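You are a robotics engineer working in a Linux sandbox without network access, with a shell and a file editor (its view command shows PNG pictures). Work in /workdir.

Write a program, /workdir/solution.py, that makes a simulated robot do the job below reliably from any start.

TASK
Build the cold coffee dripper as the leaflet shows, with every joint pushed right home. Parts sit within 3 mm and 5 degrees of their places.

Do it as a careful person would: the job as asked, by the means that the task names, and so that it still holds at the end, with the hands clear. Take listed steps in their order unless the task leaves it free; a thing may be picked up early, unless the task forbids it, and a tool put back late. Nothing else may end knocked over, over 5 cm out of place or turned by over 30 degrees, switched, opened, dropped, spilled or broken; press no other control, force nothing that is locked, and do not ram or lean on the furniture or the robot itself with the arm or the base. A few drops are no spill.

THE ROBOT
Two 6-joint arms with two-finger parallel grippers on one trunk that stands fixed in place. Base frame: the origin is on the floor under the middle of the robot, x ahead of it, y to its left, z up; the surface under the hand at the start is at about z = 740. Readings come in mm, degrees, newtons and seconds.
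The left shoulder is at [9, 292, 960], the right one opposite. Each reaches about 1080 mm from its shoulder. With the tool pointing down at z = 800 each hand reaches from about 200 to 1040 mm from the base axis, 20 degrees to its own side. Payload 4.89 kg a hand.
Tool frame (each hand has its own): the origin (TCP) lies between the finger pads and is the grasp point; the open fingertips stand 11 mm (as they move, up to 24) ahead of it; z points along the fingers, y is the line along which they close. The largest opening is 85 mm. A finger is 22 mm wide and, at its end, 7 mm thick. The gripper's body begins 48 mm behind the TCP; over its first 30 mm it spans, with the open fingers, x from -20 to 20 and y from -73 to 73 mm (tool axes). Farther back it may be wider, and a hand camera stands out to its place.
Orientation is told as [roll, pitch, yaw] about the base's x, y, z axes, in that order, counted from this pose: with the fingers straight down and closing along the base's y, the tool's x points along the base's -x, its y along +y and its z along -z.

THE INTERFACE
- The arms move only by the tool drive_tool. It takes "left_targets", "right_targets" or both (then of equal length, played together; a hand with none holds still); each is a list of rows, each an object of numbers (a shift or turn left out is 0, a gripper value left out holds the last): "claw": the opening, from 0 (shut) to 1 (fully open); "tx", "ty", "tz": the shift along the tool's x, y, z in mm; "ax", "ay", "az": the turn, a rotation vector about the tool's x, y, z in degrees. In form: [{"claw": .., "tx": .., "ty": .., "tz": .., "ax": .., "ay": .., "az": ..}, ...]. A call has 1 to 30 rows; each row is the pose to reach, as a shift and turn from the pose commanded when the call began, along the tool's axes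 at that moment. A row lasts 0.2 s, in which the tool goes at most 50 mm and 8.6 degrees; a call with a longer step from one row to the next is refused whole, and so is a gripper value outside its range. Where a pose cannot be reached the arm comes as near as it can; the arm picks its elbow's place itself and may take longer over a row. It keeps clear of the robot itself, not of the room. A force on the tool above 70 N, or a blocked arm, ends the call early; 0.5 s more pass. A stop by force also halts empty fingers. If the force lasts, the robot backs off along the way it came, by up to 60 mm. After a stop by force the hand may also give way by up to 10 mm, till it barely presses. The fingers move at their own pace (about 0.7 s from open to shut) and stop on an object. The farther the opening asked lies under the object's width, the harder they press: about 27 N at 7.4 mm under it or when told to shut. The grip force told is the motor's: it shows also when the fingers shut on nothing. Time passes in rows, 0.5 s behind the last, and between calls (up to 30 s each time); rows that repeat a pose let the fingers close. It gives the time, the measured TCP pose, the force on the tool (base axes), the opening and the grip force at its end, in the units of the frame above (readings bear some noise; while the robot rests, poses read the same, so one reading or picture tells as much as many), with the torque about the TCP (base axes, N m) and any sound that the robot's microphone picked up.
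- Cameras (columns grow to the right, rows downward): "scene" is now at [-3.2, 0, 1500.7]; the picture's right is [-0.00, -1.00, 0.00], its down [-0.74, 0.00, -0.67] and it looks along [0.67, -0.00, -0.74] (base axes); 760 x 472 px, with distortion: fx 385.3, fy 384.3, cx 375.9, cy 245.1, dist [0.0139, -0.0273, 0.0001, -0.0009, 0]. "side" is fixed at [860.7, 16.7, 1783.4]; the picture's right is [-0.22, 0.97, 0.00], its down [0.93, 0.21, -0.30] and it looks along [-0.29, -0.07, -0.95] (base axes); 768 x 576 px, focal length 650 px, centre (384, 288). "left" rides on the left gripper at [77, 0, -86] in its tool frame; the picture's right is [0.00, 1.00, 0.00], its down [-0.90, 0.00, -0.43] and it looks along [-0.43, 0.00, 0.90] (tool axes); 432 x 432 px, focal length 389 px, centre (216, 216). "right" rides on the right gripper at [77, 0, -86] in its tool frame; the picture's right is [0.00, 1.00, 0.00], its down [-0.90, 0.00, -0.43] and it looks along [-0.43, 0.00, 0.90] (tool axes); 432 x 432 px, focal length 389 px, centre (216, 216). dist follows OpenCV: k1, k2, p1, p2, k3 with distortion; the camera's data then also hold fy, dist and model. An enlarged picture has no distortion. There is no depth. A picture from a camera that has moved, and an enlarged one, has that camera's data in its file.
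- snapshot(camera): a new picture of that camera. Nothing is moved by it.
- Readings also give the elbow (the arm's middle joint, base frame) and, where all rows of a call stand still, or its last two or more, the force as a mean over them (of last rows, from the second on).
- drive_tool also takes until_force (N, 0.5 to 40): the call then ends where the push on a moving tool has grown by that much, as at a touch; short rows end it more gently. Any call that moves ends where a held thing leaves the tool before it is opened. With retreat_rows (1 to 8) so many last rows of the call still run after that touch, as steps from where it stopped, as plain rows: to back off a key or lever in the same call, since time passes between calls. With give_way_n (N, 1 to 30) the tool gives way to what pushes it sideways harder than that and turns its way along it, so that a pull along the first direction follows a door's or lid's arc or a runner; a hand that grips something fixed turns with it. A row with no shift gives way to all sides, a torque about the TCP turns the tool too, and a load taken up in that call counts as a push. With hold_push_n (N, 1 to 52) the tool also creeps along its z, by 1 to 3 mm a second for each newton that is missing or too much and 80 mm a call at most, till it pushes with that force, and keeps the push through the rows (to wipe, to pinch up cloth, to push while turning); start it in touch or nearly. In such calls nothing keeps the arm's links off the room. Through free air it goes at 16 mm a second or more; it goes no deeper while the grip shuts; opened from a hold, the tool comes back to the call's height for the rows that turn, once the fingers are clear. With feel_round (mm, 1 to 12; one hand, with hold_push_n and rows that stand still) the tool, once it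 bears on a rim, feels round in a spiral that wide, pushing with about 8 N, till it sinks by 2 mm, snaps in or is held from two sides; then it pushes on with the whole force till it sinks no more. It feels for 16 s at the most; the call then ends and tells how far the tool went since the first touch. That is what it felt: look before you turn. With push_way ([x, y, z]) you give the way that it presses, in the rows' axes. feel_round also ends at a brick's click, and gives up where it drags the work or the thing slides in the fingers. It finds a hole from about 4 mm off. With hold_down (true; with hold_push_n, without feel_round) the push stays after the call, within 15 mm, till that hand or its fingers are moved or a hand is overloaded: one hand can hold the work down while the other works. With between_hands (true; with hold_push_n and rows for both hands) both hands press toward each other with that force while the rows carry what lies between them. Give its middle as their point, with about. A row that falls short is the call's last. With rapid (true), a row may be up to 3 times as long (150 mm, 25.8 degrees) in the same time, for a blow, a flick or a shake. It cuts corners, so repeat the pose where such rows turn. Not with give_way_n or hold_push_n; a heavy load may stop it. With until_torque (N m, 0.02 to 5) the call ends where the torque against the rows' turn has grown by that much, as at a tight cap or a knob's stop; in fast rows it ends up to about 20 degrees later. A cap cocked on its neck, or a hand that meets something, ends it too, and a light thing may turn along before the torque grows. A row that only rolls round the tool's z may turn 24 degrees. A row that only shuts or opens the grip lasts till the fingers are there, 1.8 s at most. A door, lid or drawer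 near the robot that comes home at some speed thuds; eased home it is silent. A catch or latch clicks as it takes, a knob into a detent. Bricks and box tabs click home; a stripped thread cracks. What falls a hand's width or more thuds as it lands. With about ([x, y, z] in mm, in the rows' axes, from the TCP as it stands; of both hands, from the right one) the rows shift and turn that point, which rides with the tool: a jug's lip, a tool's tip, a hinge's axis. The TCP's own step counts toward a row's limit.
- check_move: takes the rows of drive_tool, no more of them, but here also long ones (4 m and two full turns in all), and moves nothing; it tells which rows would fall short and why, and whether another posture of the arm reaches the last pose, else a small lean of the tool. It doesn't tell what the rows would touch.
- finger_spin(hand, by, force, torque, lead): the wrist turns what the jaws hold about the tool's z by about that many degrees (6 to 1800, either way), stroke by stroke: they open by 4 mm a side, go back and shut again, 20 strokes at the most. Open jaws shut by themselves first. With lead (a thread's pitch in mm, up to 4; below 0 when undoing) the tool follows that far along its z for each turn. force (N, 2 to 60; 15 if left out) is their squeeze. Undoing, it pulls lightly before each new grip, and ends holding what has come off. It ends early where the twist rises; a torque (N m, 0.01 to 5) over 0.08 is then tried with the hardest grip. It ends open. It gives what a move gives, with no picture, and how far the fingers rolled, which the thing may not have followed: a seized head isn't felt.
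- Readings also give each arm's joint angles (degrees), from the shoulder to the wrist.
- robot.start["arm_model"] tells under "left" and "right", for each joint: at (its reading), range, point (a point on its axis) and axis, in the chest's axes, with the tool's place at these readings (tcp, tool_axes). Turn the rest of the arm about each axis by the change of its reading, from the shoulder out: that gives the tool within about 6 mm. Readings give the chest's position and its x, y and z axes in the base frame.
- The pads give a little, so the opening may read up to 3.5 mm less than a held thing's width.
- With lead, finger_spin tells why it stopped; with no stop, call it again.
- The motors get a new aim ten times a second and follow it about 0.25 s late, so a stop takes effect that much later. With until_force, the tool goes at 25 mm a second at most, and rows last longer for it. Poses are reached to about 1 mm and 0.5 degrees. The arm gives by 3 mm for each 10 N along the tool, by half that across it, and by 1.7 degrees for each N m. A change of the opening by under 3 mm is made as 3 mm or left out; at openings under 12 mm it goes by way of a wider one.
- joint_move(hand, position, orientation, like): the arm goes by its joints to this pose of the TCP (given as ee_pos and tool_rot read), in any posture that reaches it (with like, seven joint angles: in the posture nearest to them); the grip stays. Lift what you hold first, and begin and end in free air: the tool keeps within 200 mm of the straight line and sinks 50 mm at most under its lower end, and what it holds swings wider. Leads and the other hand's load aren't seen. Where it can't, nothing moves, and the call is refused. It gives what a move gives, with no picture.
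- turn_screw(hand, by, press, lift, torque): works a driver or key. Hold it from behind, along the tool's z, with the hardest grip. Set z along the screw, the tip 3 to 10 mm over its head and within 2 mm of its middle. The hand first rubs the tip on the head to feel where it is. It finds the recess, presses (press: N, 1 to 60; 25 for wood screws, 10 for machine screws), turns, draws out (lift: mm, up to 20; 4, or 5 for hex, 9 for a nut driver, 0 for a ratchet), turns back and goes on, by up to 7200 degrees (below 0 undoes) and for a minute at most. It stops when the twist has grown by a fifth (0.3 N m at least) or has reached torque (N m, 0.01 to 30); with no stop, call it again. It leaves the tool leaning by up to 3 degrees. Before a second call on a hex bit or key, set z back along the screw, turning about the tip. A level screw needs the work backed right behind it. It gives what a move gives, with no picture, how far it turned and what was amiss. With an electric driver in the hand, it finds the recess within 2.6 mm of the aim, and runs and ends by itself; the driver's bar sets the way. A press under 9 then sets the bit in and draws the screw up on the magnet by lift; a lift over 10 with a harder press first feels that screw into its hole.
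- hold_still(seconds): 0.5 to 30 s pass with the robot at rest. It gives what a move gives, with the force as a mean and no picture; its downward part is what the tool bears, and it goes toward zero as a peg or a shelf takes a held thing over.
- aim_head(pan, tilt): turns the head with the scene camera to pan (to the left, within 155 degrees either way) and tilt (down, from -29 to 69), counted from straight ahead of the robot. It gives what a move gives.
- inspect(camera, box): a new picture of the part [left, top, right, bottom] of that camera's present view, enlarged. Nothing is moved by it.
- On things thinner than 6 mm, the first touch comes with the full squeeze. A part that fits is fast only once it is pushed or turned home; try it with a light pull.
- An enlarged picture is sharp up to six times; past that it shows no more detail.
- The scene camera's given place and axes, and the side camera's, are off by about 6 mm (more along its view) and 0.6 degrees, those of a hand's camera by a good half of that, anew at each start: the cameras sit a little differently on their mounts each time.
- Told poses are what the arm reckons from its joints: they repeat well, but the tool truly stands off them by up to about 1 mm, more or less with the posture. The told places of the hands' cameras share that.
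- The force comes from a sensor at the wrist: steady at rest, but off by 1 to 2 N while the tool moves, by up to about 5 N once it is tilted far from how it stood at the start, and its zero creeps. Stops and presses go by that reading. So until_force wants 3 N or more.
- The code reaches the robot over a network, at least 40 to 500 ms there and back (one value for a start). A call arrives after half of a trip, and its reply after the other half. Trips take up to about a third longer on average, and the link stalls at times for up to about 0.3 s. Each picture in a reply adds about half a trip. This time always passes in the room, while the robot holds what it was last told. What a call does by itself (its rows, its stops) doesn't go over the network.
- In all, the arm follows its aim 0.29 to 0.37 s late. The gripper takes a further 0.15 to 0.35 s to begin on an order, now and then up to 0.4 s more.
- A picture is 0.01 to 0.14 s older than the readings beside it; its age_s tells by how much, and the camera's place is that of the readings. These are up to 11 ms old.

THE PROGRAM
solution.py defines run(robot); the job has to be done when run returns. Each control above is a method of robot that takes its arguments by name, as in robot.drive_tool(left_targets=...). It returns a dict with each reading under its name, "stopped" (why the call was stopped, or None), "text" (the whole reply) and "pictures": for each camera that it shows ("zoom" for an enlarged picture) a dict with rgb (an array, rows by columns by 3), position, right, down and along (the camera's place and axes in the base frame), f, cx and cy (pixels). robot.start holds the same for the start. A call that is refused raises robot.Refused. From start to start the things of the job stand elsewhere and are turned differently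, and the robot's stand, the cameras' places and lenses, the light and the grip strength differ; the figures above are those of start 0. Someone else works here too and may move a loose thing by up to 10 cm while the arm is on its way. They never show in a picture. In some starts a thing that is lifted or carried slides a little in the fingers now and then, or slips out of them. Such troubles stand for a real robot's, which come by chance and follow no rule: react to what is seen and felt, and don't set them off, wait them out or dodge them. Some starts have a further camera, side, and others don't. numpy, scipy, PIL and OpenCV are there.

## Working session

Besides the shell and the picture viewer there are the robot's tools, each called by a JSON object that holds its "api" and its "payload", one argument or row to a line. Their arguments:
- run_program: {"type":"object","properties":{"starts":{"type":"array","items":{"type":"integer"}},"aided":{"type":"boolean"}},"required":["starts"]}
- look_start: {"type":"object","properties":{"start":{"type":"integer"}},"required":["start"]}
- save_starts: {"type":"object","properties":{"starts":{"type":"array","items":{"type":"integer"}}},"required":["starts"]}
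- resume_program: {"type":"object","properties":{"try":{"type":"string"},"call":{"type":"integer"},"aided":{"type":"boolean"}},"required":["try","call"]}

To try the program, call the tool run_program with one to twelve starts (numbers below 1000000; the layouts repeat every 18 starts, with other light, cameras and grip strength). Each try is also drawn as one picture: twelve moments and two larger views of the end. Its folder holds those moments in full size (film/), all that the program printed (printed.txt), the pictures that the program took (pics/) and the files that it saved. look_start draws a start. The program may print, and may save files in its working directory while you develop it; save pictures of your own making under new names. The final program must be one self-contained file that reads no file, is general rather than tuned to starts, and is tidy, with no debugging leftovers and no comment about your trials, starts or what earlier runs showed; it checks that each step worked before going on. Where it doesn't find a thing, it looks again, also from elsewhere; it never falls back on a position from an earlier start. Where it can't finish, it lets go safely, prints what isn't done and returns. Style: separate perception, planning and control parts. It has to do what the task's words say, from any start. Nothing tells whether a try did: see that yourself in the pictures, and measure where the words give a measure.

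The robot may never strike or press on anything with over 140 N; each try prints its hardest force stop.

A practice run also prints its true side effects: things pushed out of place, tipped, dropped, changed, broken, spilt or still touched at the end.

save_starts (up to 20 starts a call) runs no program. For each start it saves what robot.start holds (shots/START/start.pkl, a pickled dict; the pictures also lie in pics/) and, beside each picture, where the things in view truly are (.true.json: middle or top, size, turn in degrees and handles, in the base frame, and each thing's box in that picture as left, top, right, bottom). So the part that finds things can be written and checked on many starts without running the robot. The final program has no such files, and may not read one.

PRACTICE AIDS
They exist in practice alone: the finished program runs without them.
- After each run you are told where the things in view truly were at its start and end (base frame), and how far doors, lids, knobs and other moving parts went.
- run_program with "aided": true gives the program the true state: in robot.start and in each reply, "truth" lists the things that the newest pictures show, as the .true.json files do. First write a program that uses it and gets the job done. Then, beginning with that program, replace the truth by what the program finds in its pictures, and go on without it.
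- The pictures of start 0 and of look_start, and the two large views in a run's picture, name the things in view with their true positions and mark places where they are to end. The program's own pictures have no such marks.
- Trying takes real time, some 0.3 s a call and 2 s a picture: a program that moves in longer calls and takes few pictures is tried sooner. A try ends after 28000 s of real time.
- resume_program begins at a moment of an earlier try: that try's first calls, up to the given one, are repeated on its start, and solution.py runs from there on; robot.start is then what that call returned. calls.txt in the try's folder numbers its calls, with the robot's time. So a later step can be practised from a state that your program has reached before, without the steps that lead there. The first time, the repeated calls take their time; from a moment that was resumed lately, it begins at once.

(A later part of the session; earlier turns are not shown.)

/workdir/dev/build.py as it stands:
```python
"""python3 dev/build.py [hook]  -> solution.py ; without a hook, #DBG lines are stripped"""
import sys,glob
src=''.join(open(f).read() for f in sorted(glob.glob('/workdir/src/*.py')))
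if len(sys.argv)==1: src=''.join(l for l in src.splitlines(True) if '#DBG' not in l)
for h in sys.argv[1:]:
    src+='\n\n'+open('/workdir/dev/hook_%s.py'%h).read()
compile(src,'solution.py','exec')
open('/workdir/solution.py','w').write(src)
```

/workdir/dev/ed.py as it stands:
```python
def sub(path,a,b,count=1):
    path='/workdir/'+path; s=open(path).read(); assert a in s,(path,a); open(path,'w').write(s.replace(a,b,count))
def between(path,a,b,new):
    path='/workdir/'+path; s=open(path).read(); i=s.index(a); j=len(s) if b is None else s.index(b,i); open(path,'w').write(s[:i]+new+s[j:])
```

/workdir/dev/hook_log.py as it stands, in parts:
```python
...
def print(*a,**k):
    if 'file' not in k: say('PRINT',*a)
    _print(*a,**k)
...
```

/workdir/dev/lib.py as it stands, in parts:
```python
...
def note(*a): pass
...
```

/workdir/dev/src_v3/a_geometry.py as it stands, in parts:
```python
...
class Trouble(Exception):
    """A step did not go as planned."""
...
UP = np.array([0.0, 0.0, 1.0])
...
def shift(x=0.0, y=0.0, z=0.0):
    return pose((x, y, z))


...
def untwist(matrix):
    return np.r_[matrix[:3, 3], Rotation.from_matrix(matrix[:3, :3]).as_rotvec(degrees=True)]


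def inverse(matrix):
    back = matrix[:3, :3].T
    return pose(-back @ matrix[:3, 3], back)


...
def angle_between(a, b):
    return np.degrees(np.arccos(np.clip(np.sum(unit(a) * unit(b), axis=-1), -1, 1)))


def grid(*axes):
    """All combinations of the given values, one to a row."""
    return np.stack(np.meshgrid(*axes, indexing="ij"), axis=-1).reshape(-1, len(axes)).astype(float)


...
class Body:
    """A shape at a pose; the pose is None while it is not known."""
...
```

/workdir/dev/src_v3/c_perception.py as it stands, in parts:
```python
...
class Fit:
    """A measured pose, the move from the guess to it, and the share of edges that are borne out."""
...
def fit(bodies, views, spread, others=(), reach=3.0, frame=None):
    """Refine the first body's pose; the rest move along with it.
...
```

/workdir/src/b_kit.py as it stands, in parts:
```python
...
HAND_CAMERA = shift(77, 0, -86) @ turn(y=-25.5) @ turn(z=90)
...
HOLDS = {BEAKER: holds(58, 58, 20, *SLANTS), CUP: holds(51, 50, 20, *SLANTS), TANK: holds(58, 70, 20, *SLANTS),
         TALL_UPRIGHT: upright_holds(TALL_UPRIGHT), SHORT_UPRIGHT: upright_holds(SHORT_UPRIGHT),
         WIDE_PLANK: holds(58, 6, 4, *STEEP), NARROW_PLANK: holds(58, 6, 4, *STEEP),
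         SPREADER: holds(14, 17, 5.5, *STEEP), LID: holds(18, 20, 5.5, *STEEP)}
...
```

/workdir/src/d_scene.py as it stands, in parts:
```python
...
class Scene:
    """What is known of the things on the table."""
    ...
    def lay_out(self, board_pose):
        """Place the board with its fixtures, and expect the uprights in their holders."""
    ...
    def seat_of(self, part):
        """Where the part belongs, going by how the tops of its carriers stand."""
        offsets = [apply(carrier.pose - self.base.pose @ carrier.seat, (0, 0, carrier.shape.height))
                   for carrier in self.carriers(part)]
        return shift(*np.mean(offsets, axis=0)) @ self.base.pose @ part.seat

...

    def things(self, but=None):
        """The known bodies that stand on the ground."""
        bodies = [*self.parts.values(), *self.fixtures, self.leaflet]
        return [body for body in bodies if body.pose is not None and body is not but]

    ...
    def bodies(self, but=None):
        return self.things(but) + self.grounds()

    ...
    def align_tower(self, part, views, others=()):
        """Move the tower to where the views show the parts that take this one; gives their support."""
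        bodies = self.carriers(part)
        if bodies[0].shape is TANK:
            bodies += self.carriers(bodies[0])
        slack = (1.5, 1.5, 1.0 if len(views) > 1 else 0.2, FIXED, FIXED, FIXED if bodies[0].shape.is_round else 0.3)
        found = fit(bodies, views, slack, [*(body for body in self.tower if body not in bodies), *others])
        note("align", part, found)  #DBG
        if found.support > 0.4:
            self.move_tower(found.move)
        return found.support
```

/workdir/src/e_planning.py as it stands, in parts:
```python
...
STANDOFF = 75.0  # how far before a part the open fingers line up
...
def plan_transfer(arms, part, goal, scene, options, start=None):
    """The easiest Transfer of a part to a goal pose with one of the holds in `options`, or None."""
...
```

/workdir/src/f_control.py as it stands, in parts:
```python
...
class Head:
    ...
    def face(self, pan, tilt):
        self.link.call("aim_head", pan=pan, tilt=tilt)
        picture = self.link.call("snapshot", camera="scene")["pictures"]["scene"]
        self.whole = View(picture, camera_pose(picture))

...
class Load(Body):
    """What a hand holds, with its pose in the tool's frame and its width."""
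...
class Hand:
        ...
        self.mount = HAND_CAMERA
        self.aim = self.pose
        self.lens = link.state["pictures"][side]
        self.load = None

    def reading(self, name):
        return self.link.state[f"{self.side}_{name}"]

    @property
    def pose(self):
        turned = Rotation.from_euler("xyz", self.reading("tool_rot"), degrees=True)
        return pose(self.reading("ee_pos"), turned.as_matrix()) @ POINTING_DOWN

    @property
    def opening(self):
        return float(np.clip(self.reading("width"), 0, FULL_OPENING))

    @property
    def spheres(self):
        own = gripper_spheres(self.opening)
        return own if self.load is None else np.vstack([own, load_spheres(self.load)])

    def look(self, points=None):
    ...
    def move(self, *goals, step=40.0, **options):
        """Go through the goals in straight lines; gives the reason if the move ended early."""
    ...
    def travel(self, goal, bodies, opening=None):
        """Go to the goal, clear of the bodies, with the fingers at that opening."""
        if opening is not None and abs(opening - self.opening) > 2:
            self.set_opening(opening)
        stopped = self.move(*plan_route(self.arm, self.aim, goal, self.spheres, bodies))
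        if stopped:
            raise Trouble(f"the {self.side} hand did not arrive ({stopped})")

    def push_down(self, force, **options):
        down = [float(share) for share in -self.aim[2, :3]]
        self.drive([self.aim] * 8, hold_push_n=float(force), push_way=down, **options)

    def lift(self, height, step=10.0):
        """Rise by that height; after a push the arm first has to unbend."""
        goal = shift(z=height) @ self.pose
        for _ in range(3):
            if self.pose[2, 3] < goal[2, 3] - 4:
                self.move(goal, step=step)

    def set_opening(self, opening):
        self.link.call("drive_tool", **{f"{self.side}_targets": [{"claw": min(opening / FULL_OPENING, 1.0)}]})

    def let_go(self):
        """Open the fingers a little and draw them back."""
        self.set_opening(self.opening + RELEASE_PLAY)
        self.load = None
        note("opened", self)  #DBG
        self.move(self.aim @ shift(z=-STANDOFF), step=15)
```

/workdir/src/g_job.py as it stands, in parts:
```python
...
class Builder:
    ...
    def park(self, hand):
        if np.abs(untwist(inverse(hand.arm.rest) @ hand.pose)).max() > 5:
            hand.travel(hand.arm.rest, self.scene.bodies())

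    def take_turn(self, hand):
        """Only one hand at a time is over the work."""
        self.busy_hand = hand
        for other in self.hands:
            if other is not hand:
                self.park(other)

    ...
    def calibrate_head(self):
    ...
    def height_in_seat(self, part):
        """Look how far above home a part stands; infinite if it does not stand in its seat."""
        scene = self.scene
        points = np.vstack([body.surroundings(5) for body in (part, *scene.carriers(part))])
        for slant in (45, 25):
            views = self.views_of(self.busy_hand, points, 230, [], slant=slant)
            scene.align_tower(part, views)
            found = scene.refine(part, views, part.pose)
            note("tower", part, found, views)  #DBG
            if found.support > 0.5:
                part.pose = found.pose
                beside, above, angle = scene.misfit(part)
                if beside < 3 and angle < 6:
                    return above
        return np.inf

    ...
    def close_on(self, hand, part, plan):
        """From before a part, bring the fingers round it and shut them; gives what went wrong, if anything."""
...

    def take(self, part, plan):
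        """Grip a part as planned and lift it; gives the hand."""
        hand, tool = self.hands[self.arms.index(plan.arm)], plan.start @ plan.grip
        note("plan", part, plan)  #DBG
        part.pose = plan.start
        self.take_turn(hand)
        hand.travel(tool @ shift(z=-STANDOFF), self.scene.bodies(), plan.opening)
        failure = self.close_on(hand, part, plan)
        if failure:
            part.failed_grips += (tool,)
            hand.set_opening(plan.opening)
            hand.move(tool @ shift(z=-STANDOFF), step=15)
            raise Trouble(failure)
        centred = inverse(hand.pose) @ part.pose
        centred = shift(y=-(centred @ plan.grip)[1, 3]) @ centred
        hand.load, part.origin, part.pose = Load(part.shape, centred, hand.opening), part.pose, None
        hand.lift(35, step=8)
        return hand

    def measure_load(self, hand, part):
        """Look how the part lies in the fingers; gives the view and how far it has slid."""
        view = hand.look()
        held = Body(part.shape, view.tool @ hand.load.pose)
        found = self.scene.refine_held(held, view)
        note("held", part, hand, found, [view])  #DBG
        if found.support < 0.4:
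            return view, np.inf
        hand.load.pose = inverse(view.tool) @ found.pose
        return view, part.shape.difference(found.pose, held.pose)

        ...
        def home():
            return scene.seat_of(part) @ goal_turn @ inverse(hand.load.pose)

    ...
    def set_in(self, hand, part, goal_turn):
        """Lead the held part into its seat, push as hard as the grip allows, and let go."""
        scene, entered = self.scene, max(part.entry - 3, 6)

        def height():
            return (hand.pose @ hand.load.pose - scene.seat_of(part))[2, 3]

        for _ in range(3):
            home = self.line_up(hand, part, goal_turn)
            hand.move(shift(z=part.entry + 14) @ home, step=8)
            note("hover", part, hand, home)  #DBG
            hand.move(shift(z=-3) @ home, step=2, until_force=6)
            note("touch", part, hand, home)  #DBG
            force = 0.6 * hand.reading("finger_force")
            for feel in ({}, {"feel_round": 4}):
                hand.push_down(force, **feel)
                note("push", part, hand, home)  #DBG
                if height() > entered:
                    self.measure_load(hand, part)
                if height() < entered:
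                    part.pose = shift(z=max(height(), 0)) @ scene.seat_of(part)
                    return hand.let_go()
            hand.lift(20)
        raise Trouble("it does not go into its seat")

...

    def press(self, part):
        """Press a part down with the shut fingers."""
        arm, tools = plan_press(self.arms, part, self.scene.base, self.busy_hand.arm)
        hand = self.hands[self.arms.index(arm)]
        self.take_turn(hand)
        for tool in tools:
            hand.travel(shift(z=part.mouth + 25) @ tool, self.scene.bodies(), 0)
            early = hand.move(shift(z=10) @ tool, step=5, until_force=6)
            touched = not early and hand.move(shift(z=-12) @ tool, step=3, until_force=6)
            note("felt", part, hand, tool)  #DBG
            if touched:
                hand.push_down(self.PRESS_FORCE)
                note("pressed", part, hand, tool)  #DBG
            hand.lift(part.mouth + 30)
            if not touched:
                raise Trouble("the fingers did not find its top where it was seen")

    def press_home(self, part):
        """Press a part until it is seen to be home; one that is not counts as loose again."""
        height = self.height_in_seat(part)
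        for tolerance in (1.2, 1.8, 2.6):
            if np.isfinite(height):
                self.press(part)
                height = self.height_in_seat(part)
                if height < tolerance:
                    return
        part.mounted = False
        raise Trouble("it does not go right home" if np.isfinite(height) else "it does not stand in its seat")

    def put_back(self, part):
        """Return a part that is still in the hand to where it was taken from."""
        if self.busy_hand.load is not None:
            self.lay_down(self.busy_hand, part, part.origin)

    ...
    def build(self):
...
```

```bash
cd /workdir && rm -rf dev/src_v4 && cp -r src dev/src_v4 && python3 - <<'E'
import sys; sys.path.insert(0,'dev')
from ed import *
between('src/g_job.py','    def take(self, part, plan):','    def measure_load(','''    def grip(self, part, plan):
        """Grip a part as planned; gives the hand and the part's pose in it."""
        hand, tool = self.hands[self.arms.index(plan.arm)], plan.start @ plan.grip
        note("plan", part, plan)  #DBG
        part.pose = plan.start
        self.take_turn(hand)
        hand.travel(tool @ shift(z=-STANDOFF), self.scene.bodies(), plan.opening)
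        failure = self.close_on(hand, part, plan)
        if failure:
            part.failed_grips += (tool,)
            hand.set_opening(plan.opening)
            hand.move(tool @ shift(z=-STANDOFF), step=15)
            raise Trouble(failure)
        seen = inverse(hand.pose) @ part.pose
        return hand, shift(y=-(seen @ plan.grip)[1, 3]) @ seen

    def take(self, part, plan):
        """Grip a part and lift it; gives the hand."""
        hand, held = self.grip(part, plan)
        hand.load, part.origin, part.pose = Load(part.shape, held, hand.opening), part.pose, None
        hand.lift(35, step=8)
        return hand

''')
sub('src/g_job.py','''            force = 0.6 * hand.reading("finger_force")
            for feel in ({}, {"feel_round": 4}):
                hand.push_down(force, **feel)
''','''            for feel in ({}, {"feel_round": 4}):
                hand.push_down(hand.safe_push, **feel)
''')
sub('src/f_control.py','''    @property
    def spheres(self):''','''    @property
    def safe_push(self):
        """The force with which a gripped part can be pushed without sliding."""
        return 0.6 * self.reading("finger_force")

    @property
    def spheres(self):''')
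between('src/g_job.py','    def press(self, part):','        """Press a part down with','''    def straighten(self, part, height):
        """Set right a part that leans in its seat, so far above home."""
        seat = self.scene.seat_of(part)
        plan = plan_transfer(self.arms, part, seat, self.scene, HOLDS[part.shape])
        if plan:
            hand, held = self.grip(part, plan)
            hand.move(shift(z=height) @ seat @ inverse(held), step=1, until_force=12)
            note("hover", part, hand, seat @ inverse(held))  #DBG
            hand.push_down(hand.safe_push)
            note("push", part, hand, seat @ inverse(held))  #DBG
            part.pose = hand.pose @ held
            hand.let_go()

    def press(self, part):
''')
between('src/g_job.py','    def press_home(self, part):','    def put_back(','''    def press_home(self, part):
        """Press a part until it is seen to be home; one that is not counts as loose again."""
        height = self.height_in_seat(part)
        for tolerance in (1.2, 1.8, 2.6):
            if np.isfinite(height) and self.scene.leans(part):
                self.straighten(part, height)
                height = self.height_in_seat(part)
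            if np.isfinite(height):
                self.press(part)
                height = self.height_in_seat(part)
                if height < tolerance and not self.scene.leans(part, 2 * tolerance):
                    return
        part.mounted = False
        raise Trouble("it does not go right home" if np.isfinite(height) else "it does not stand in its seat")

''')
sub('src/d_scene.py','''    def things(self, but=None):''','''    def leans(self, part, limit=1.6):
        """Whether the part is an upright that stands too far aslant for a plank to go onto it."""
        return isinstance(part.shape, Upright) and angle_between(part.pose[:3, 2], UP) > limit

    def things(self, but=None):''')
between('src/d_scene.py','''        found = fit(bodies, views, slack, [*(body''','''        note("align"''','''        others = [*(body for body in self.tower if body not in bodies), *others]

        def fit_after(move):
            found = fit([Body(body.shape, move @ body.pose) for body in bodies], views, slack, others)
            return Fit(found.pose, found.move @ move, found.support)

        found = fit_after(shift())
        if found.support < 0.5:
            shifted = (fit_after(shift(*offset)) for offset in grid(*[np.arange(-10, 11, 5)] * 2))
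            found = max((each for each in shifted if each.support > 0.6), key=lambda each: each.support, default=found)
''')
E
sed -n '/def align_tower/,$p' src/d_scene.py; cat dev/lib.py; cat dev/t33.py; head -c 600 runs/019_start23/calls.txt; sed -n 130,140p runs/019_start23/calls.txt | cut -c1-200
```

```text
    def align_tower(self, part, views, others=()):
        """Move the tower to where the views show the parts that take this one; gives their support."""
        bodies = self.carriers(part)
        if bodies[0].shape is TANK:
            bodies += self.carriers(bodies[0])
        slack = (1.5, 1.5, 1.0 if len(views) > 1 else 0.2, FIXED, FIXED, FIXED if bodies[0].shape.is_round else 0.3)
        others = [*(body for body in self.tower if body not in bodies), *others]

        def fit_after(move):
            found = fit([Body(body.shape, move @ body.pose) for body in bodies], views, slack, others)
            return Fit(found.pose, found.move @ move, found.support)

        found = fit_after(shift())
        if found.support < 0.5:
            shifted = (fit_after(shift(*offset)) for offset in grid(*[np.arange(-10, 11, 5)] * 2))
            found = max((each for each in shifted if each.support > 0.6), key=lambda each: each.support, default=found)
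        note("align", part, found)  #DBG
        if found.support > 0.4:
            self.move_tower(found.move)
        return found.support
import glob,sys,pickle,time,json,os
sys.path.insert(0,'/workdir/dev')
exec(''.join(open(f).read() for f in sorted(glob.glob('/workdir/src/*.py'))))
from mont import mont
np.set_printoptions(precision=2,suppress=True,linewidth=180)
def draw(view,bodies,others=(),colour=(0,255,0),img=None):
    img=np.ascontiguousarray(view.rgb[...,::-1]).copy() if img is None else img
    for b in bodies:
        p,_=b.shape.edges(apply(inverse(b.pose),view.eye),2.5 if b.shape.radius<150 else 10)
        w=apply(b.pose,p); w=w[unhidden(w,view.eye,[o for o in others if o is not b])]
        w=w[apply(inverse(view.camera),w)[:,2]>10]
        for c,r in np.clip(view.project(w),-1e4,1e4): cv2.circle(img,(int(round(c*8)),int(round(r*8))),5,colour,-1,cv2.LINE_AA,3)
    return img
def undump(d): return View(d['pic'],d['camera'],d['tool'],d.get('opening',85.))
NAMES={'beaker':'coffee beaker','wide plank':'wide plank','narrow plank':'narrow plank','filter cup':'filter cup','spreader':'drip spreader','tank':'drip tank','lid':'drip tank lid'}
def truth(k):
    T={}
    for f in glob.glob(f'/workdir/shots/{k%18}/pics/*.true.json'):
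        for t in json.load(open(f))['things']: T[t['name']]=t
    return T
def load_scene(path):
    D=pickle.load(open(path,'rb')); s=Scene(); b=D['base']; b=shift(*b[:3,3])@turn(z=untwist(b)[5]); s.put_base(b); s.leaflet.pose=D['leaflet_pose']
    return s,[undump(d) for d in D['survey']]
def note(*a): pass
def scene_of(e):
    s=Scene(); s.lay_out(e['board']); s.leaflet.pose=e['leaflet']@shift(0 if e.get('v',0) else 36)
    for n,p in s.parts.items(): p.pose=e['poses'][n]; p.mounted=n in e['mounted']
    return s
def overlay(e):
    s=scene_of(e); out=[]
    for d in e['views']:
        v=undump(d); bodies=[p for p in s.tower if p.name!=e['part']]; img=None
        own=[]
        if e['part']:
            f=e['fits'][0][0]
            if f is not None: own=[Body(s.parts[e['part']].shape,f)]
        if e['kind'] in('held','tower'): img=draw(v,bodies,bodies+own,(255,0,255))
        elif not own: img=draw(v,[p for p in s.parts.values() if p.pose is not None],[],(255,0,255))
        out.append(draw(v,own,bodies,img=img))
    return out
import pickle,sys
L=pickle.load(open(f'/workdir/runs/{sys.argv[1]}/log.pkl','rb')); last=None
for e in L:
    if e['truth'] and float(sys.argv[2])<e['t']<float(sys.argv[3]):
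        r=[(t['centre'],t['tilt']) for t in e['truth'] if t['name'] in sys.argv[4:]]
        if r!=last: print(e['t'],e['kind'],r)
        last=r
1 3.6 s drive_tool
2 7.2 s drive_tool
3 8.5 s aim_head
4 8.7 s snapshot
5 9.1 s inspect
6 14.1 s drive_tool
7 14.3 s snapshot
8 17.6 s drive_tool
9 17.9 s snapshot
10 21.6 s drive_tool
11 21.9 s snapshot
12 26.0 s drive_tool
13 26.3 s snapshot
14 28.8 s drive_tool
15 29.1 s snapshot
16 32.6 s drive_tool
17 32.9 s snapshot
18 36.1 s drive_tool
19 36.3 s snapshot
20 42.6 s drive_tool
21 45.8 s drive_tool
22 50.6 s drive_tool
23 50.9 s snapshot
24 54.2 s drive_tool
25 54.4 s snapshot
26 58.2 s drive_tool
27 58.4 s snapshot
28 62.5 s drive_tool
29 62.8 s snapshot
30 65.3 s drive_tool
31 65.6 s sna130 288.2 s drive_tool
131 290.4 s drive_tool
132 290.7 s inspect
133 294.4 s drive_tool
134 294.7 s inspect
135 297.2 s drive_tool
136 302.1 s drive_tool
137 303.9 s drive_tool
138 306.0 s drive_tool
139 308.5 s drive_tool
140 310.1 s drive_tool
```

```bash
cd /workdir && cat > dev/hook_resume.py <<'E'
# continue the job from the state in a log (after hook_log); /workdir/dev/resume.txt: RUN_start time
def _resume(robot):
    name,t=open('/workdir/dev/resume.txt').read().split()[:2]
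    L=pickle.load(open(f'/workdir/runs/{name}/log.pkl','rb')); e=[x for x in L if x['t']<=float(t)+.05][-1]
    st=dict(pickle.load(open('/workdir/shots/0/start.pkl','rb'))); st.update({k:v for k,v in robot.start.items() if k!='pictures'})
    st['pictures']={s:robot.snapshot(camera=s)['pictures'][s] for s in('left','right')}
    robot.start=st; b=Builder(robot); s=b.scene
    s.lay_out(e['board']); s.leaflet.pose=e['leaflet']
    for n,p in s.parts.items(): p.pose=e['poses'][n]; p.mounted=n in e['mounted']
    for h,x in zip(b.hands,[x for x in L if x['kind']=='calibrate'][-2:]): v=x['views'][0]; h.mount=inverse(v['tool'])@v['camera']
    b.busy_hand=max(b.hands,key=lambda h:np.linalg.norm((h.pose-h.arm.rest)[:3,3]))
    if e['kind']=='tower': s.parts[e['part']].pose=e['fits'][0][0]
    loose=[p for p in s.parts.values() if not p.mounted or p.name==e['part']]
    for h in b.hands: b.park(h)
    b.head.face(0,50); b.calibrate_head()
    b.prepare=lambda:None
    stop=open('/workdir/dev/resume.txt').read().split()[2:]
    if stop: loose=loose[:int(stop[0])]; b.inspect_dripper=lambda:[]
    old=Scene.loose; first=[loose]
    Scene.loose=property(lambda self: first.pop() if first else old.fget(self))
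    b.build()
_run=_resume
E
echo "019_start23 294.4 3" > dev/resume.txt; python3 dev/build.py log resume; python3 -c "
import pickle;d=pickle.load(open('/workdir/shots/0/start.pkl','rb'));print(list(d))"
```

```text
['stopped', 'text', 'time_s', 'left_ee_pos', 'left_tool_rot', 'left_contact_force', 'left_wrist_torque', 'left_width', 'left_finger_force', 'left_joint angles', 'left_elbow', 'right_ee_pos', 'right_tool_rot', 'right_contact_force', 'right_wrist_torque', 'right_width', 'right_finger_force', 'right_joint angles', 'right_elbow', 'chest position', 'chest axes', 'head pan, tilt', 'pictures', 'arm_model']
```

{"api": "resume_program", "payload": {
  "try": "019_start23",
  "call": 134,
  "aided": true
}}

```text
start 23: the program ran to its end; ended at 5894 s after 1392 calls; force stops 0; side effects: none; picture: runs/020_start23/film.png
truly, at the start (base frame, mm): dripper base middle [696.0, 85.0, 761.0], turned -93.0 degrees; coffee beaker middle [572.0, 49.0, 786.0], turned 168.0 degrees; tall upright middle [680.0, 336.0, 807.0], turned -93.0 degrees; tall upright middle [684.0, 406.0, 807.0], turned -93.0 degrees; wide plank middle [860.0, 242.0, 756.0], turned 75.0 degrees; short upright middle [652.0, -163.0, 801.0], turned -93.0 degrees; short upright middle [648.0, -233.0, 801.0], turned -93.0 degrees; narrow plank middle [828.0, -12.0, 756.0], turned 140.0 degrees; filter cup middle [754.0, 393.0, 782.0], turned -102.0 degrees; drip spreader middle [732.0, -232.0, 762.0], turned 60.0 degrees; drip tank middle [840.0, -160.0, 792.0], turned 146.0 degrees; drip tank lid middle [863.0, 102.0, 763.0], turned 151.0 degrees; coffee dripper parts board middle [726.0, 83.0, 756.0], turned -93.0 degrees
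truly, at the end (base frame, mm): dripper base middle [691.0, 21.0, 761.0], turned -94.0 degrees; coffee beaker middle [692.0, 20.0, 802.0], turned 178.0 degrees; tall upright middle [687.0, -41.0, 816.0], turned -94.0 degrees; tall upright middle [694.0, 63.0, 822.0], turned -88.0 degrees; wide plank middle [860.0, 242.0, 756.0], turned 75.0 degrees; short upright middle [652.0, -163.0, 801.0], turned -93.0 degrees; short upright middle [648.0, -233.0, 801.0], turned -93.0 degrees; narrow plank middle [828.0, -12.0, 756.0], turned 140.0 degrees; filter cup middle [744.0, 348.0, 776.0], turned 169.0 degrees; drip spreader middle [732.0, -232.0, 762.0], turned 60.0 degrees; drip tank middle [840.0, -160.0, 792.0], turned 146.0 degrees; drip tank lid middle [863.0, 102.0, 763.0], turned 151.0 degrees
Trouble with the right tall upright: it does not stand in its seat.
Trouble with the right tall upright: it does not stand in its seat.
Trouble with the left tall upright: it is not where it was seen.
Trouble with the left tall upright: it is nowhere to be seen.
Trouble with the left tall upright: it does not stand in its seat.
Trouble with the left tall upright: it is nowhere to be seen.
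Trouble with the left tall upright: it is nowhere to be seen.
Trouble with the left tall upright: it is nowhere to be seen.
Trouble with the left tall upright: it is nowhere to be seen.
Trouble with the left tall upright: it is nowhere to be seen.
Trouble with the left tall upright: it is nowhere to be seen.
Trouble with the left tall upright: it is nowhere to be seen.
Stopped: gave up on the left tall upright. Not done: left tall upright, wide plank.
```

```bash
cd /workdir && cut -c1-200 runs/020_start23/log.txt | head -90; python3 dev/t33.py 020_start23 0 9999 "dripper base" "filter cup" | head -30
```

```text
 311.2 c9 align 0.49 [ 2.1 -1.7  1.3] yaw -0.1
 311.2 c9 tower right tall upright 0.62 off [ 0.3  3.9  3.7  6.1  0.3 -3.3] at [695.1  19.1 820.7] tilt 6.1 err [ 2.1  1.1 -0.3] true tilt 6
 320.2 c13 align 0.43 [-0.7  1.1  0.2] yaw -0.1
 320.2 c13 tower right tall upright 0.59 off [-2.   5.6  7.6  6.1  0.8 -3.1] at [692.5  21.9 824.7] tilt 6.2 err [-0.5  3.9  3.7] true tilt 6
 320.2 c13 PRINT Trouble with the right tall upright: it does not stand in its seat.
 328.7 c17 measure right tall upright 0.59 at [692.6  20.5 821.9] tilt 7.2 err [-0.4  2.5  0.9] true tilt 6 moved [ 0.3 -0.4 -2.7]
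 370.1 c37 survey 
 370.1 c37 find check left tall upright 0.82 at [687.2 407.7 804.7] tilt 0.3 err [ 3.2  1.7 -2.3] true tilt 0
 370.1 c37 find check wide plank 0.78 at [863.4 242.2 753.8] tilt 0.2 err [ 3.4  0.2 -2.2] true tilt 0
 370.1 c37 find check filter cup 0.69 at [756.8 394.6 780.4] tilt 0.4 err [ 2.8  1.6 -1.6] true tilt 0
 370.1 c37 find check spreader 0.74 at [ 733.6 -232.9  760.6] tilt 0.3 err [ 1.6 -0.9 -1.4] true tilt 0
 370.1 c37 find check left short upright 0.85 at [ 654.3 -164.   799.2] tilt 0.8 err [ 2.3 -1.  -1.8] true tilt 0
 370.1 c37 find check right short upright 0.80 at [ 649.6 -234.   799.3] tilt 0.3 err [ 1.6 -1.  -1.7] true tilt 0
 370.1 c37 find check narrow plank 0.69 at [831.7 -11.5 752.1] tilt 0.9 err [ 3.7  0.5 -3.9] true tilt 0
 370.1 c37 find check tank 0.70 at [ 842.8 -160.8  791. ] tilt 0.9 err [ 2.8 -0.8 -1. ] true tilt 0
 370.1 c37 find check lid 0.78 at [866.5 102.4 761.4] tilt 0.1 err [ 3.5  0.4 -1.6] true tilt 0
 370.1 c37 find usual_attitudes right tall upright 0.00 None
 370.1 c37 find all_attitudes right tall upright 0.61 at [846.1 224.6 815.2] tilt 106.7 err [ 162.1 -181.4    8.2] true tilt 0
 413.5 c42 measure right tall upright 0.58 at [859.5 242.3 763.3] tilt 90.5 err [ 175.5 -163.7  -43.7] true tilt 0 moved [ 18.7  13.4 -67.5]
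 413.5 c42 find usual_attitudes right tall upright 0.00 None
 413.5 c42 find all_attitudes right tall upright 0.59 at [847.8 272.2 813.6] tilt 112.6 err [ 163.8 -133.8    6.6] true tilt 0
 450.7 c46 measure right tall upright 0.29 at [857.6 283.7 821.6] tilt 112.5 err [ 173.6 -122.3   14.6] true tilt 0 moved [19.3 16.3  7.9]
 450.7 c46 find usual_attitudes right tall upright 0.00 None
 450.7 c46 find all_attitudes right tall upright 0.72 at [1037.2  693.3  804.1] tilt 116.7 err [353.2 287.3  -2.9] true tilt 0
 487.8 c50 measure right tall upright 0.29 at [1044.6  705.2  803.1] tilt 108.2 err [360.6 299.2  -3.9] true tilt 0 moved [ 6.1 15.2 -8.7]
 556.4 c82 survey 
 556.4 c82 find check left tall upright 0.72 at [688.8 408.6 803.4] tilt 0.7 err [ 4.8  2.6 -3.6] true tilt 0
 556.4 c82 find check wide plank 0.71 at [863.5 242.1 754. ] tilt 0.2 err [ 3.5  0.1 -2. ] true tilt 0
 556.4 c82 find check filter cup 0.66 at [757.  394.8 780.4] tilt 0.7 err [ 3.   1.8 -1.6] true tilt 0
 556.4 c82 find check spreader 0.55 at [ 733.8 -232.6  761.5] tilt 2.3 err [ 1.8 -0.6 -0.5] true tilt 0
 556.4 c82 find check left short upright 0.79 at [ 653.7 -163.9  798.7] tilt 0.1 err [ 1.7 -0.9 -2.3] true tilt 0
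 556.4 c82 find check right short upright 0.82 at [ 649.5 -234.1  799.4] tilt 0.5 err [ 1.5 -1.1 -1.6] true tilt 0
 556.4 c82 find check narrow plank 0.64 at [835.1 -12.1 749.9] tilt 1.0 err [ 7.1 -0.1 -6.1] true tilt 0
 556.4 c82 find check tank 0.61 at [ 841.8 -160.6  792.6] tilt 0.2 err [ 1.8 -0.6  0.6] true tilt 0
 556.4 c82 find check lid 0.52 at [866.6 102.9 761.3] tilt 0.9 err [ 3.6  0.9 -1.7] true tilt 0
 565.0 c86 measure spreader 0.76 at [ 732.6 -232.3  764.6] tilt 1.5 err [ 0.6 -0.3  2.6] true tilt 0 moved [-1.2  0.4  4. ]
 582.5 c92 measure lid 0.60 at [865.  102.2 764.7] tilt 2.2 err [2.  0.2 1.7] true tilt 0 moved [-1.8 -0.6  3.3]
 582.5 c92 find usual_attitudes lid 0.41 at [ 724.3 -233.6  765.5] tilt 5.7 err [-138.7 -335.6    2.5] true tilt 0
 582.5 c92 find all_attitudes right tall upright 0.51 at [922.1 113.1 798.9] tilt 163.6 err [229.1  95.1 -22.1] true tilt 6
 582.5 c92 find all_attitudes lid 0.36 at [949.9  59.5 788.9] tilt 76.4 err [ 86.9 -42.5  25.9] true tilt 0
 620.0 c96 measure right tall upright 0.45 at [887.5 105.8 804.2] tilt 132.3 err [194.5  87.8 -16.8] true tilt 6 moved [-50.7 -35.4 -10.6]
 620.0 c96 find usual_attitudes lid 0.41 at [ 724.3 -233.6  765.5] tilt 5.7 err [-138.7 -335.6    2.5] true tilt 0
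 620.0 c96 find all_attitudes lid 0.36 at [949.9  59.5 788.9] tilt 76.4 err [ 86.9 -42.5  25.9] true tilt 0
 657.8 c100 measure right tall upright 0.71 at [695.   19.5 822.4] tilt 6.1 err [2.  1.5 1.4] true tilt 6 moved [1.6 3.2 5.3]
 665.0 c104 align 0.37 [ 0.  -1.9  0.1] yaw -0.1
 665.0 c104 tower right tall upright 0.55 off [ 0.2  0.4  3.5  5.3 -0.1  4. ] at [693.8  17.4 820.7] tilt 5.3 err [ 0.8 -0.6 -0.3] true tilt 6
 674.4 c108 align 0.43 [-2.4 -0.7 -0.3] yaw -0.0
 674.4 c108 tower right tall upright 0.58 off [ 3.4  2.1  5.4  5.2 -0.2 -0.7] at [694.5  18.3 822.3] tilt 5.2 err [1.5 0.3 1.3] true tilt 6
 674.4 c108 plan right tall upright L cost 3.3 lean 0 w 56 tooltilt 6 open 83
 680.0 c111 recheck right tall upright 0.66 at [695.2  17.2 822.4] tilt 6.3 err [ 2.2 -0.8  1.4] true tilt 6 moved [ 0.5 -2.1  0. ]
 685.2 c114 recheck right tall upright 0.44 at [696.1  18.7 822.3] tilt 6.1 err [3.1 0.7 1.3] true tilt 6 moved [ 0.9  1.3 -0.1]
 687.9 c115 gripped right tall upright 56.8 36.6 [-0.2 -0.5  0.3]
 692.0 c118 slide slid 0.40 fast 0.22 [ 4.7  0.7 36.2 -0.6 -5.2 -0. ]
 692.0 c118 held right tall upright w 56.0 sup 0.40 slid [ 4.7  0.7 36.2 -0.6 -5.2 -0. ]
 694.7 c120 slide slid 0.73 fast 0.21 [ -0.5   0.2  15.7  -0.2 -30.3   0.2]
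 694.7 c120 held right tall upright w 56.0 sup 0.73 slid [ -0.5   0.2  15.7  -0.2 -30.3   0.2]
 698.1 c122 slide slid 0.71 fast 0.69 [-12.8  -0.   18.2   0.    0.1  -0. ]
 698.1 c122 held right tall upright w 56.0 sup 0.69 slid [ 0.  -0.   0.   0.   0.1  0. ]
 698.1 c122 align 0.30 [ 0.7 -3.   0. ] yaw -0.2
 706.5 c125 relocate 0.83 here 0.28 [  0.2 -63.   -1.5  -0.   -0.   -0.9]
 716.9 c128 slide slid 0.67 fast 0.67 [ 0.  0. -0. -0. -0.  0.]
 716.9 c128 held right tall upright w 56.0 sup 0.67 slid [ 0.  0.  0. -0. -0.  0.]
 716.9 c128 align 0.71 [ 0.6 -3.1 -0. ] yaw -0.2
 719.2 c129 hover right tall upright off [ 0.6 -0.3 25.6] [-0.  -0.1  0.2] F [-1.4 -1.2 -0.9] w 56.0 | 
 723.3 c130 touch right tall upright off [ 0.5  0.1 -3.3] [ 0.1 -0.1  0.2] F [-1.8 -1.2 -1.5] w 56.0 | 
 725.7 c131 push right tall upright off [ -0.3  -1.1 -36.7] [-0.3  0.3 -0. ] F [-5.6  0.1 21.2] w 56.0 | 
 727.6 c132 opened at [685.5 -63.6 866.6] w 69.9 F [-0.7 -1.1 -0.8]
 738.6 c138 align 0.34 [-1.   0.2  0.6] yaw -0.2
 738.6 c138 tower right tall upright 0.45 off [-0.3 -7.1  4.4 -4.1 -0.1 -2.9] at [686.9 -47.5 819.9] tilt 4.1 err [ 0.9  3.5 -7.1] true tilt 0
 747.9 c142 align 0.50 [-1.7  2.2 -1.9] yaw 0.1
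 747.9 c142 tower right tall upright 0.46 off [ 3.5 -8.7  3.6 -0.6 -0.6 -0.7] at [688.1 -50.7 817.3] tilt 0.9 err [ 2.1  0.3 -9.7] true tilt 0
 747.9 c142 PRINT Trouble with the right tall upright: it does not stand in its seat.
 763.7 c147 measure right tall upright 0.68 at [685.  -51.9 828.7] tilt 0.3 err [-1.  -0.9  1.7] true tilt 0 moved [-0.7 -9.7 15. ]
 778.9 c151 measure right tall upright 0.74 at [685.6 -52.3 828.4] tilt 0.2 err [-0.4 -1.3  1.4] true tilt 0 moved [ 0.7 -0.2 -0.3]
 778.9 c151 plan right tall upright R cost 3.2 lean 0 w 56 tooltilt 0 open 83
 784.4 c154 recheck right tall upright 0.89 at [686.9 -50.1 828.2] tilt 0.3 err [0.9 0.9 1.2] true tilt 0 moved [ 0.9  2.4 -0.1]
 789.6 c157 recheck right tall upright 0.80 at [687.2 -50.6 827.9] tilt 0.5 err [1.2 0.4 0.9] true tilt 0 moved [ 0.2 -0.3 -0.3]
 792.2 c158 gripped right tall upright 56.0 36.5 [ 0.1 -0.3 -0.3]
 796.3 c161 slide slid 0.85 fast 0.67 [-1.9 -0.8  2.   0.2  0.8  0.3]
 796.3 c161 held right tall upright w 56.0 sup 0.85 slid [-1.9 -0.8  2.   0.2  0.8  0.3]
 798.9 c163 slide slid 0.90 fast 0.84 [ 1.  -0.3 -1.  -0.2 -0.4  0.1]
 798.9 c163 held right tall upright w 56.0 sup 0.90 slid [ 1.  -0.3 -1.  -0.2 -0.4  0.1]
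 798.9 c163 align 0.86 [1.7 3.  0.1] yaw -0.2
 801.2 c164 hover right tall upright off [ 0.1  0.  25.6] [ 0.2 -0.2 -0.3] F [-0.3 -0.6 -0.6] w 56.0 | 
 804.5 c165 touch right tall upright off [-0.  -0.5  7.5] [ 0.2 -0.1 -0.3] F [ 0.4 -0.2 -1.9] w 56.0 | 
 806.9 c166 push right tall upright off [ 0.7 -0.4  1.4] [ 0.3 -0.2 -0.3] F [-1.9 -2.7 19.9] w 56.0 | 
 808.8 c167 opened at [686.7 -39.9 855.1] w 70.9 F [ 0.2  0.  -0.3]
 818.5 c173 align 0.60 [-0.1 -1.7  3.1] yaw -0.1
 818.5 c173 tower right tall upright 0.79 off [-0.2  0.9  0.4  0.4  0.4  2.5] at [687.3 -40.5 817.2] tilt 0.6 err [0.3 0.5 1.2] true tilt 0
 828.9 c177 felt right tall upright off [ 0.4  0.5 -1.6] [0.  0.  0.2] F [ 0.1 -0.2  0.2] w 0.0 | 
311.2 align [([696.0, 85.0, 761.0], 0), ([754.0, 393.0, 782.0], 0)]
692.0 slide [([691.0, 21.0, 761.0], 0), ([754.0, 393.0, 782.0], 0)]
1859.0 measure [([691.0, 21.0, 761.0], 0), ([744.0, 348.0, 776.0], 90)]
```

View /workdir/runs/020_start23/film.png

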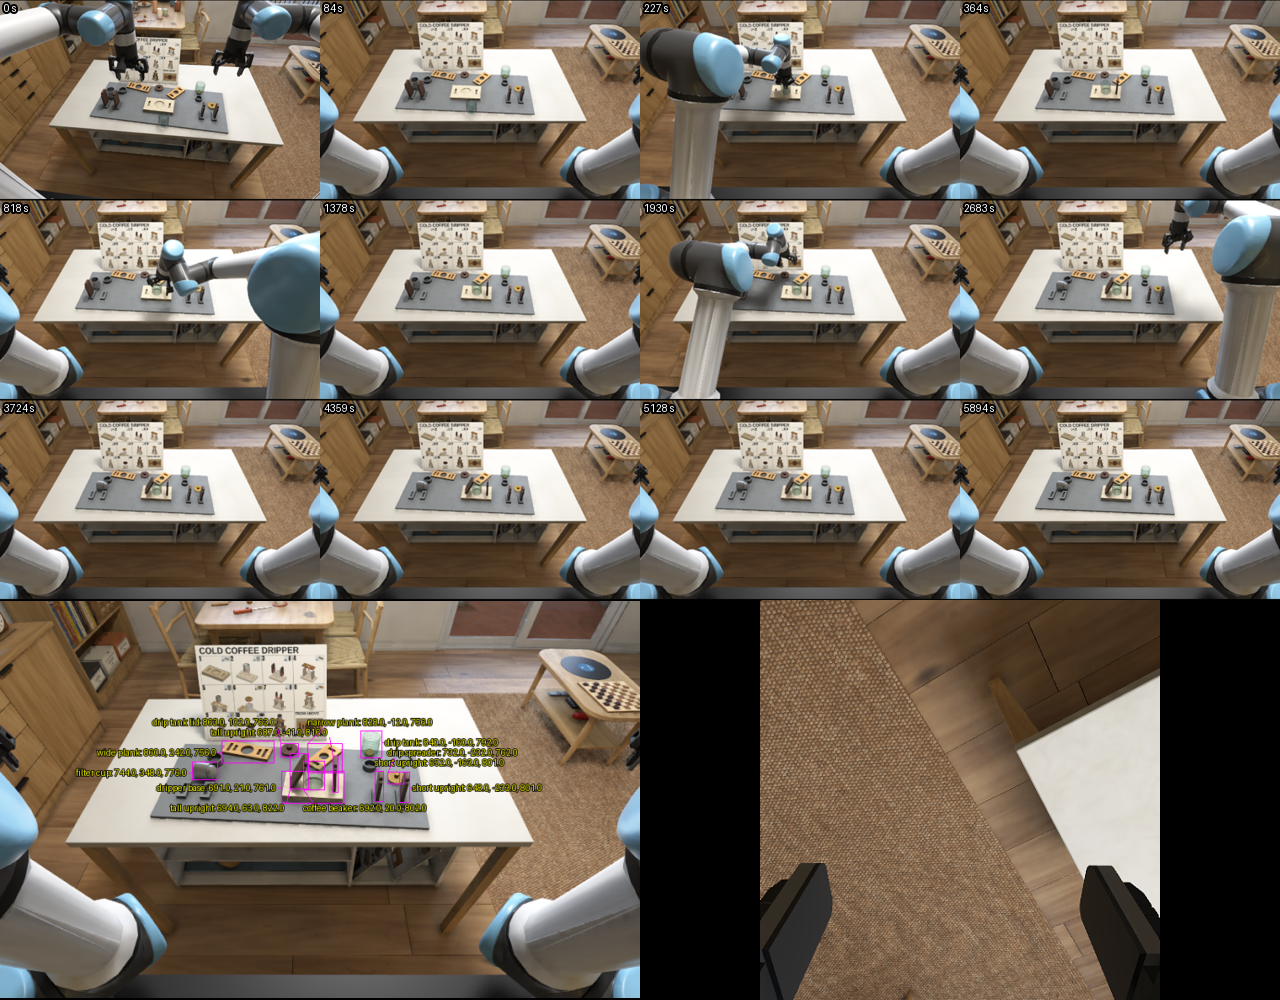

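```bash
cd /workdir && python3 - <<'E'
import sys; sys.path.insert(0,'dev')
from ed import *
sub('src/g_job.py','if beside < 3 and angle < 6:','if beside < 3 and angle < 10:')
sub('dev/hook_resume.py',"""    for h,x in zip(b.hands,[x for x in L if x['kind']=='calibrate'][-2:]): v=x['views'][0]; h.mount=inverse(v['tool'])@v['camera']
""","""    V=[v for v in next(x for x in L if x['kind']=='survey')['views'] if v['tool'] is not None]
    for h,v in zip(b.hands,(V[0],V[-1])): h.mount=inverse(v['tool'])@v['camera']; print(untwist(inverse(HAND_CAMERA)@h.mount))
""")
sub('dev/hook_resume.py',"    b.build()","    global persist; _p=persist; persist=lambda n,st,attempts: _p(n,st,2)\n    b.build()")
E
grep calibrate runs/019_start23/log.txt; python3 dev/build.py log resume
```

```text
  36.1 c19 calibrate left [-1.  -1.1 -5.4  0.2 -0.1 -0.2] [696.04, 84.86, 750.14, -0.0, -0.0, -3.21] 0.91
  72.5 c35 calibrate right [ 1.1 -0.8 -1.6  0.1 -0.  -0.4] [696.0, 84.59, 750.32, 0.0, 0.0, -3.38] 0.92
```

{"api": "resume_program", "payload": {
  "try": "019_start23",
  "call": 134,
  "aided": true
}}

```text
start 23: the program ran to its end; ended at 555 s after 126 calls; force stops 0; side effects: none; picture: runs/021_start23/film.png
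truly, at the start (base frame, mm): dripper base middle [696.0, 85.0, 761.0], turned -93.0 degrees; coffee beaker middle [572.0, 49.0, 786.0], turned 168.0 degrees; tall upright middle [680.0, 336.0, 807.0], turned -93.0 degrees; tall upright middle [684.0, 406.0, 807.0], turned -93.0 degrees; wide plank middle [860.0, 242.0, 756.0], turned 75.0 degrees; short upright middle [652.0, -163.0, 801.0], turned -93.0 degrees; short upright middle [648.0, -233.0, 801.0], turned -93.0 degrees; narrow plank middle [828.0, -12.0, 756.0], turned 140.0 degrees; filter cup middle [754.0, 393.0, 782.0], turned -102.0 degrees; drip spreader middle [732.0, -232.0, 762.0], turned 60.0 degrees; drip tank middle [840.0, -160.0, 792.0], turned 146.0 degrees; drip tank lid middle [863.0, 102.0, 763.0], turned 151.0 degrees; coffee dripper parts board middle [726.0, 83.0, 756.0], turned -93.0 degrees
truly, at the end (base frame, mm): dripper base middle [696.0, 85.0, 761.0], turned -93.0 degrees; coffee beaker middle [697.0, 84.0, 802.0], turned 179.0 degrees; tall upright middle [693.0, 23.0, 816.0], turned -93.0 degrees; tall upright middle [700.0, 146.0, 816.0], turned -93.0 degrees; wide plank middle [697.0, 85.0, 866.0], turned 87.0 degrees; short upright middle [652.0, -163.0, 801.0], turned -93.0 degrees; short upright middle [648.0, -233.0, 801.0], turned -93.0 degrees; narrow plank middle [828.0, -12.0, 756.0], turned 140.0 degrees; filter cup middle [754.0, 393.0, 782.0], turned -102.0 degrees; drip spreader middle [732.0, -232.0, 762.0], turned 60.0 degrees; drip tank middle [840.0, -160.0, 792.0], turned 146.0 degrees; drip tank lid middle [863.0, 102.0, 763.0], turned 151.0 degrees
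[-1.  -1.1 -5.4  0.2 -0.1 -0.2]
[ 1.1 -0.8 -1.6  0.1 -0.  -0.4]
The dripper is built.
```

```bash
cd /workdir && cut -c1-190 runs/021_start23/log.txt | head -24; python3 dev/build.py log
```

```text
 294.7 c0 PRINT [-1.  -1.1 -5.4  0.2 -0.1 -0.2]
 294.7 c0 PRINT [ 1.1 -0.8 -1.6  0.1 -0.  -0.4]
 311.5 c9 align 0.81 [0.3 0.2 0.5] yaw 0.0
 311.5 c9 tower right tall upright 0.75 off [ 0.3  0.2  5.1  5.6  0.  -1.9] at [693.   17.6 821.4] tilt 5.6 err [-0.  -0.4  0.4] true tilt 6
 311.5 c9 plan right tall upright L cost 3.3 lean 0 w 56 tooltilt 6 open 83
 322.1 c13 recheck right tall upright 0.80 at [692.8  18.  821.3] tilt 5.7 err [-0.2  0.   0.3] true tilt 6 moved [-0.7  0.5 -0. ]
 327.3 c16 recheck right tall upright 0.87 at [692.9  18.5 821.2] tilt 5.7 err [-0.1  0.5  0.2] true tilt 6 moved [-0.   0.5 -0.1]
 330.1 c17 gripped right tall upright 56.0 36.8 [-0.3  0.   1. ]
 333.0 c18 hover right tall upright off [-0.4 -0.1  4.8] [ 0.  -0.3  0.3] F [-0.1  0.8 -0.4] w 56.0 | 
 335.4 c19 push right tall upright off [-0.5 -0.4 -0.2] [ 0.1 -0.1 -0. ] F [-4.6  0.7 20.6] w 56.0 | 
 337.3 c20 opened at [692.5  22.2 854.8] w 69.5 F [-0.6 -0.4  0.9]
 347.1 c26 align 0.85 [-0.5 -0.2 -0.3] yaw 0.0
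 347.1 c26 tower right tall upright 0.89 off [0.1 0.3 0.6 0.7 0.1 1.1] at [692.8  22.3 816.8] tilt 0.7 err [-0.2  0.3  0.8] true tilt 1
 359.0 c30 felt right tall upright off [ 0.2  0.1 -0.8] [0.1 0.  0.1] F [-0.7  0.1  0.8] w 0.0 | 
 361.4 c31 pressed right tall upright off [ 0.  -0.4 -1.1] [-0.4 -0.   0.1] F [-10.9   4.9  48.6] w 0.0 | 
 373.0 c38 align 0.84 [ 0.2  0.1 -0.1] yaw -0.0
 373.0 c38 tower right tall upright 0.87 off [ 0.2 -0.1 -0.1  0.6 -0.1 -0.7] at [692.8  22.2 816. ] tilt 0.6 err [-0.2  0.2  0. ] true tilt 0
 381.9 c42 measure left tall upright 0.93 at [684.1 406.  807.5] tilt 0.1 err [ 0.1 -0.   0.5] true tilt 0 moved [-1.3 -0.4  0.8]
 381.9 c42 plan left tall upright L cost 3.0 lean 0 w 56 tooltilt 0 open 83
 391.7 c46 recheck left tall upright 0.89 at [684.7 406.2 807.5] tilt 0.1 err [0.7 0.2 0.5] true tilt 0 moved [ 0.4  0.3 -0. ]
 396.8 c49 recheck left tall upright 0.91 at [684.6 406.6 807.5] tilt 0.1 err [0.6 0.6 0.5] true tilt 0 moved [-0.1  0.3 -0. ]
 399.4 c50 gripped left tall upright 56.0 36.7 [-0.1 -0.5  0.6]
 404.8 c53 slide slid 0.86 fast 0.84 [ 0.4 -0.3 -0.5 -0.1 -0.  -0. ]
 404.8 c53 held left tall upright w 56.0 sup 0.84 slid [ 0.  -0.2  0.  -0.   0.1 -0. ]
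```

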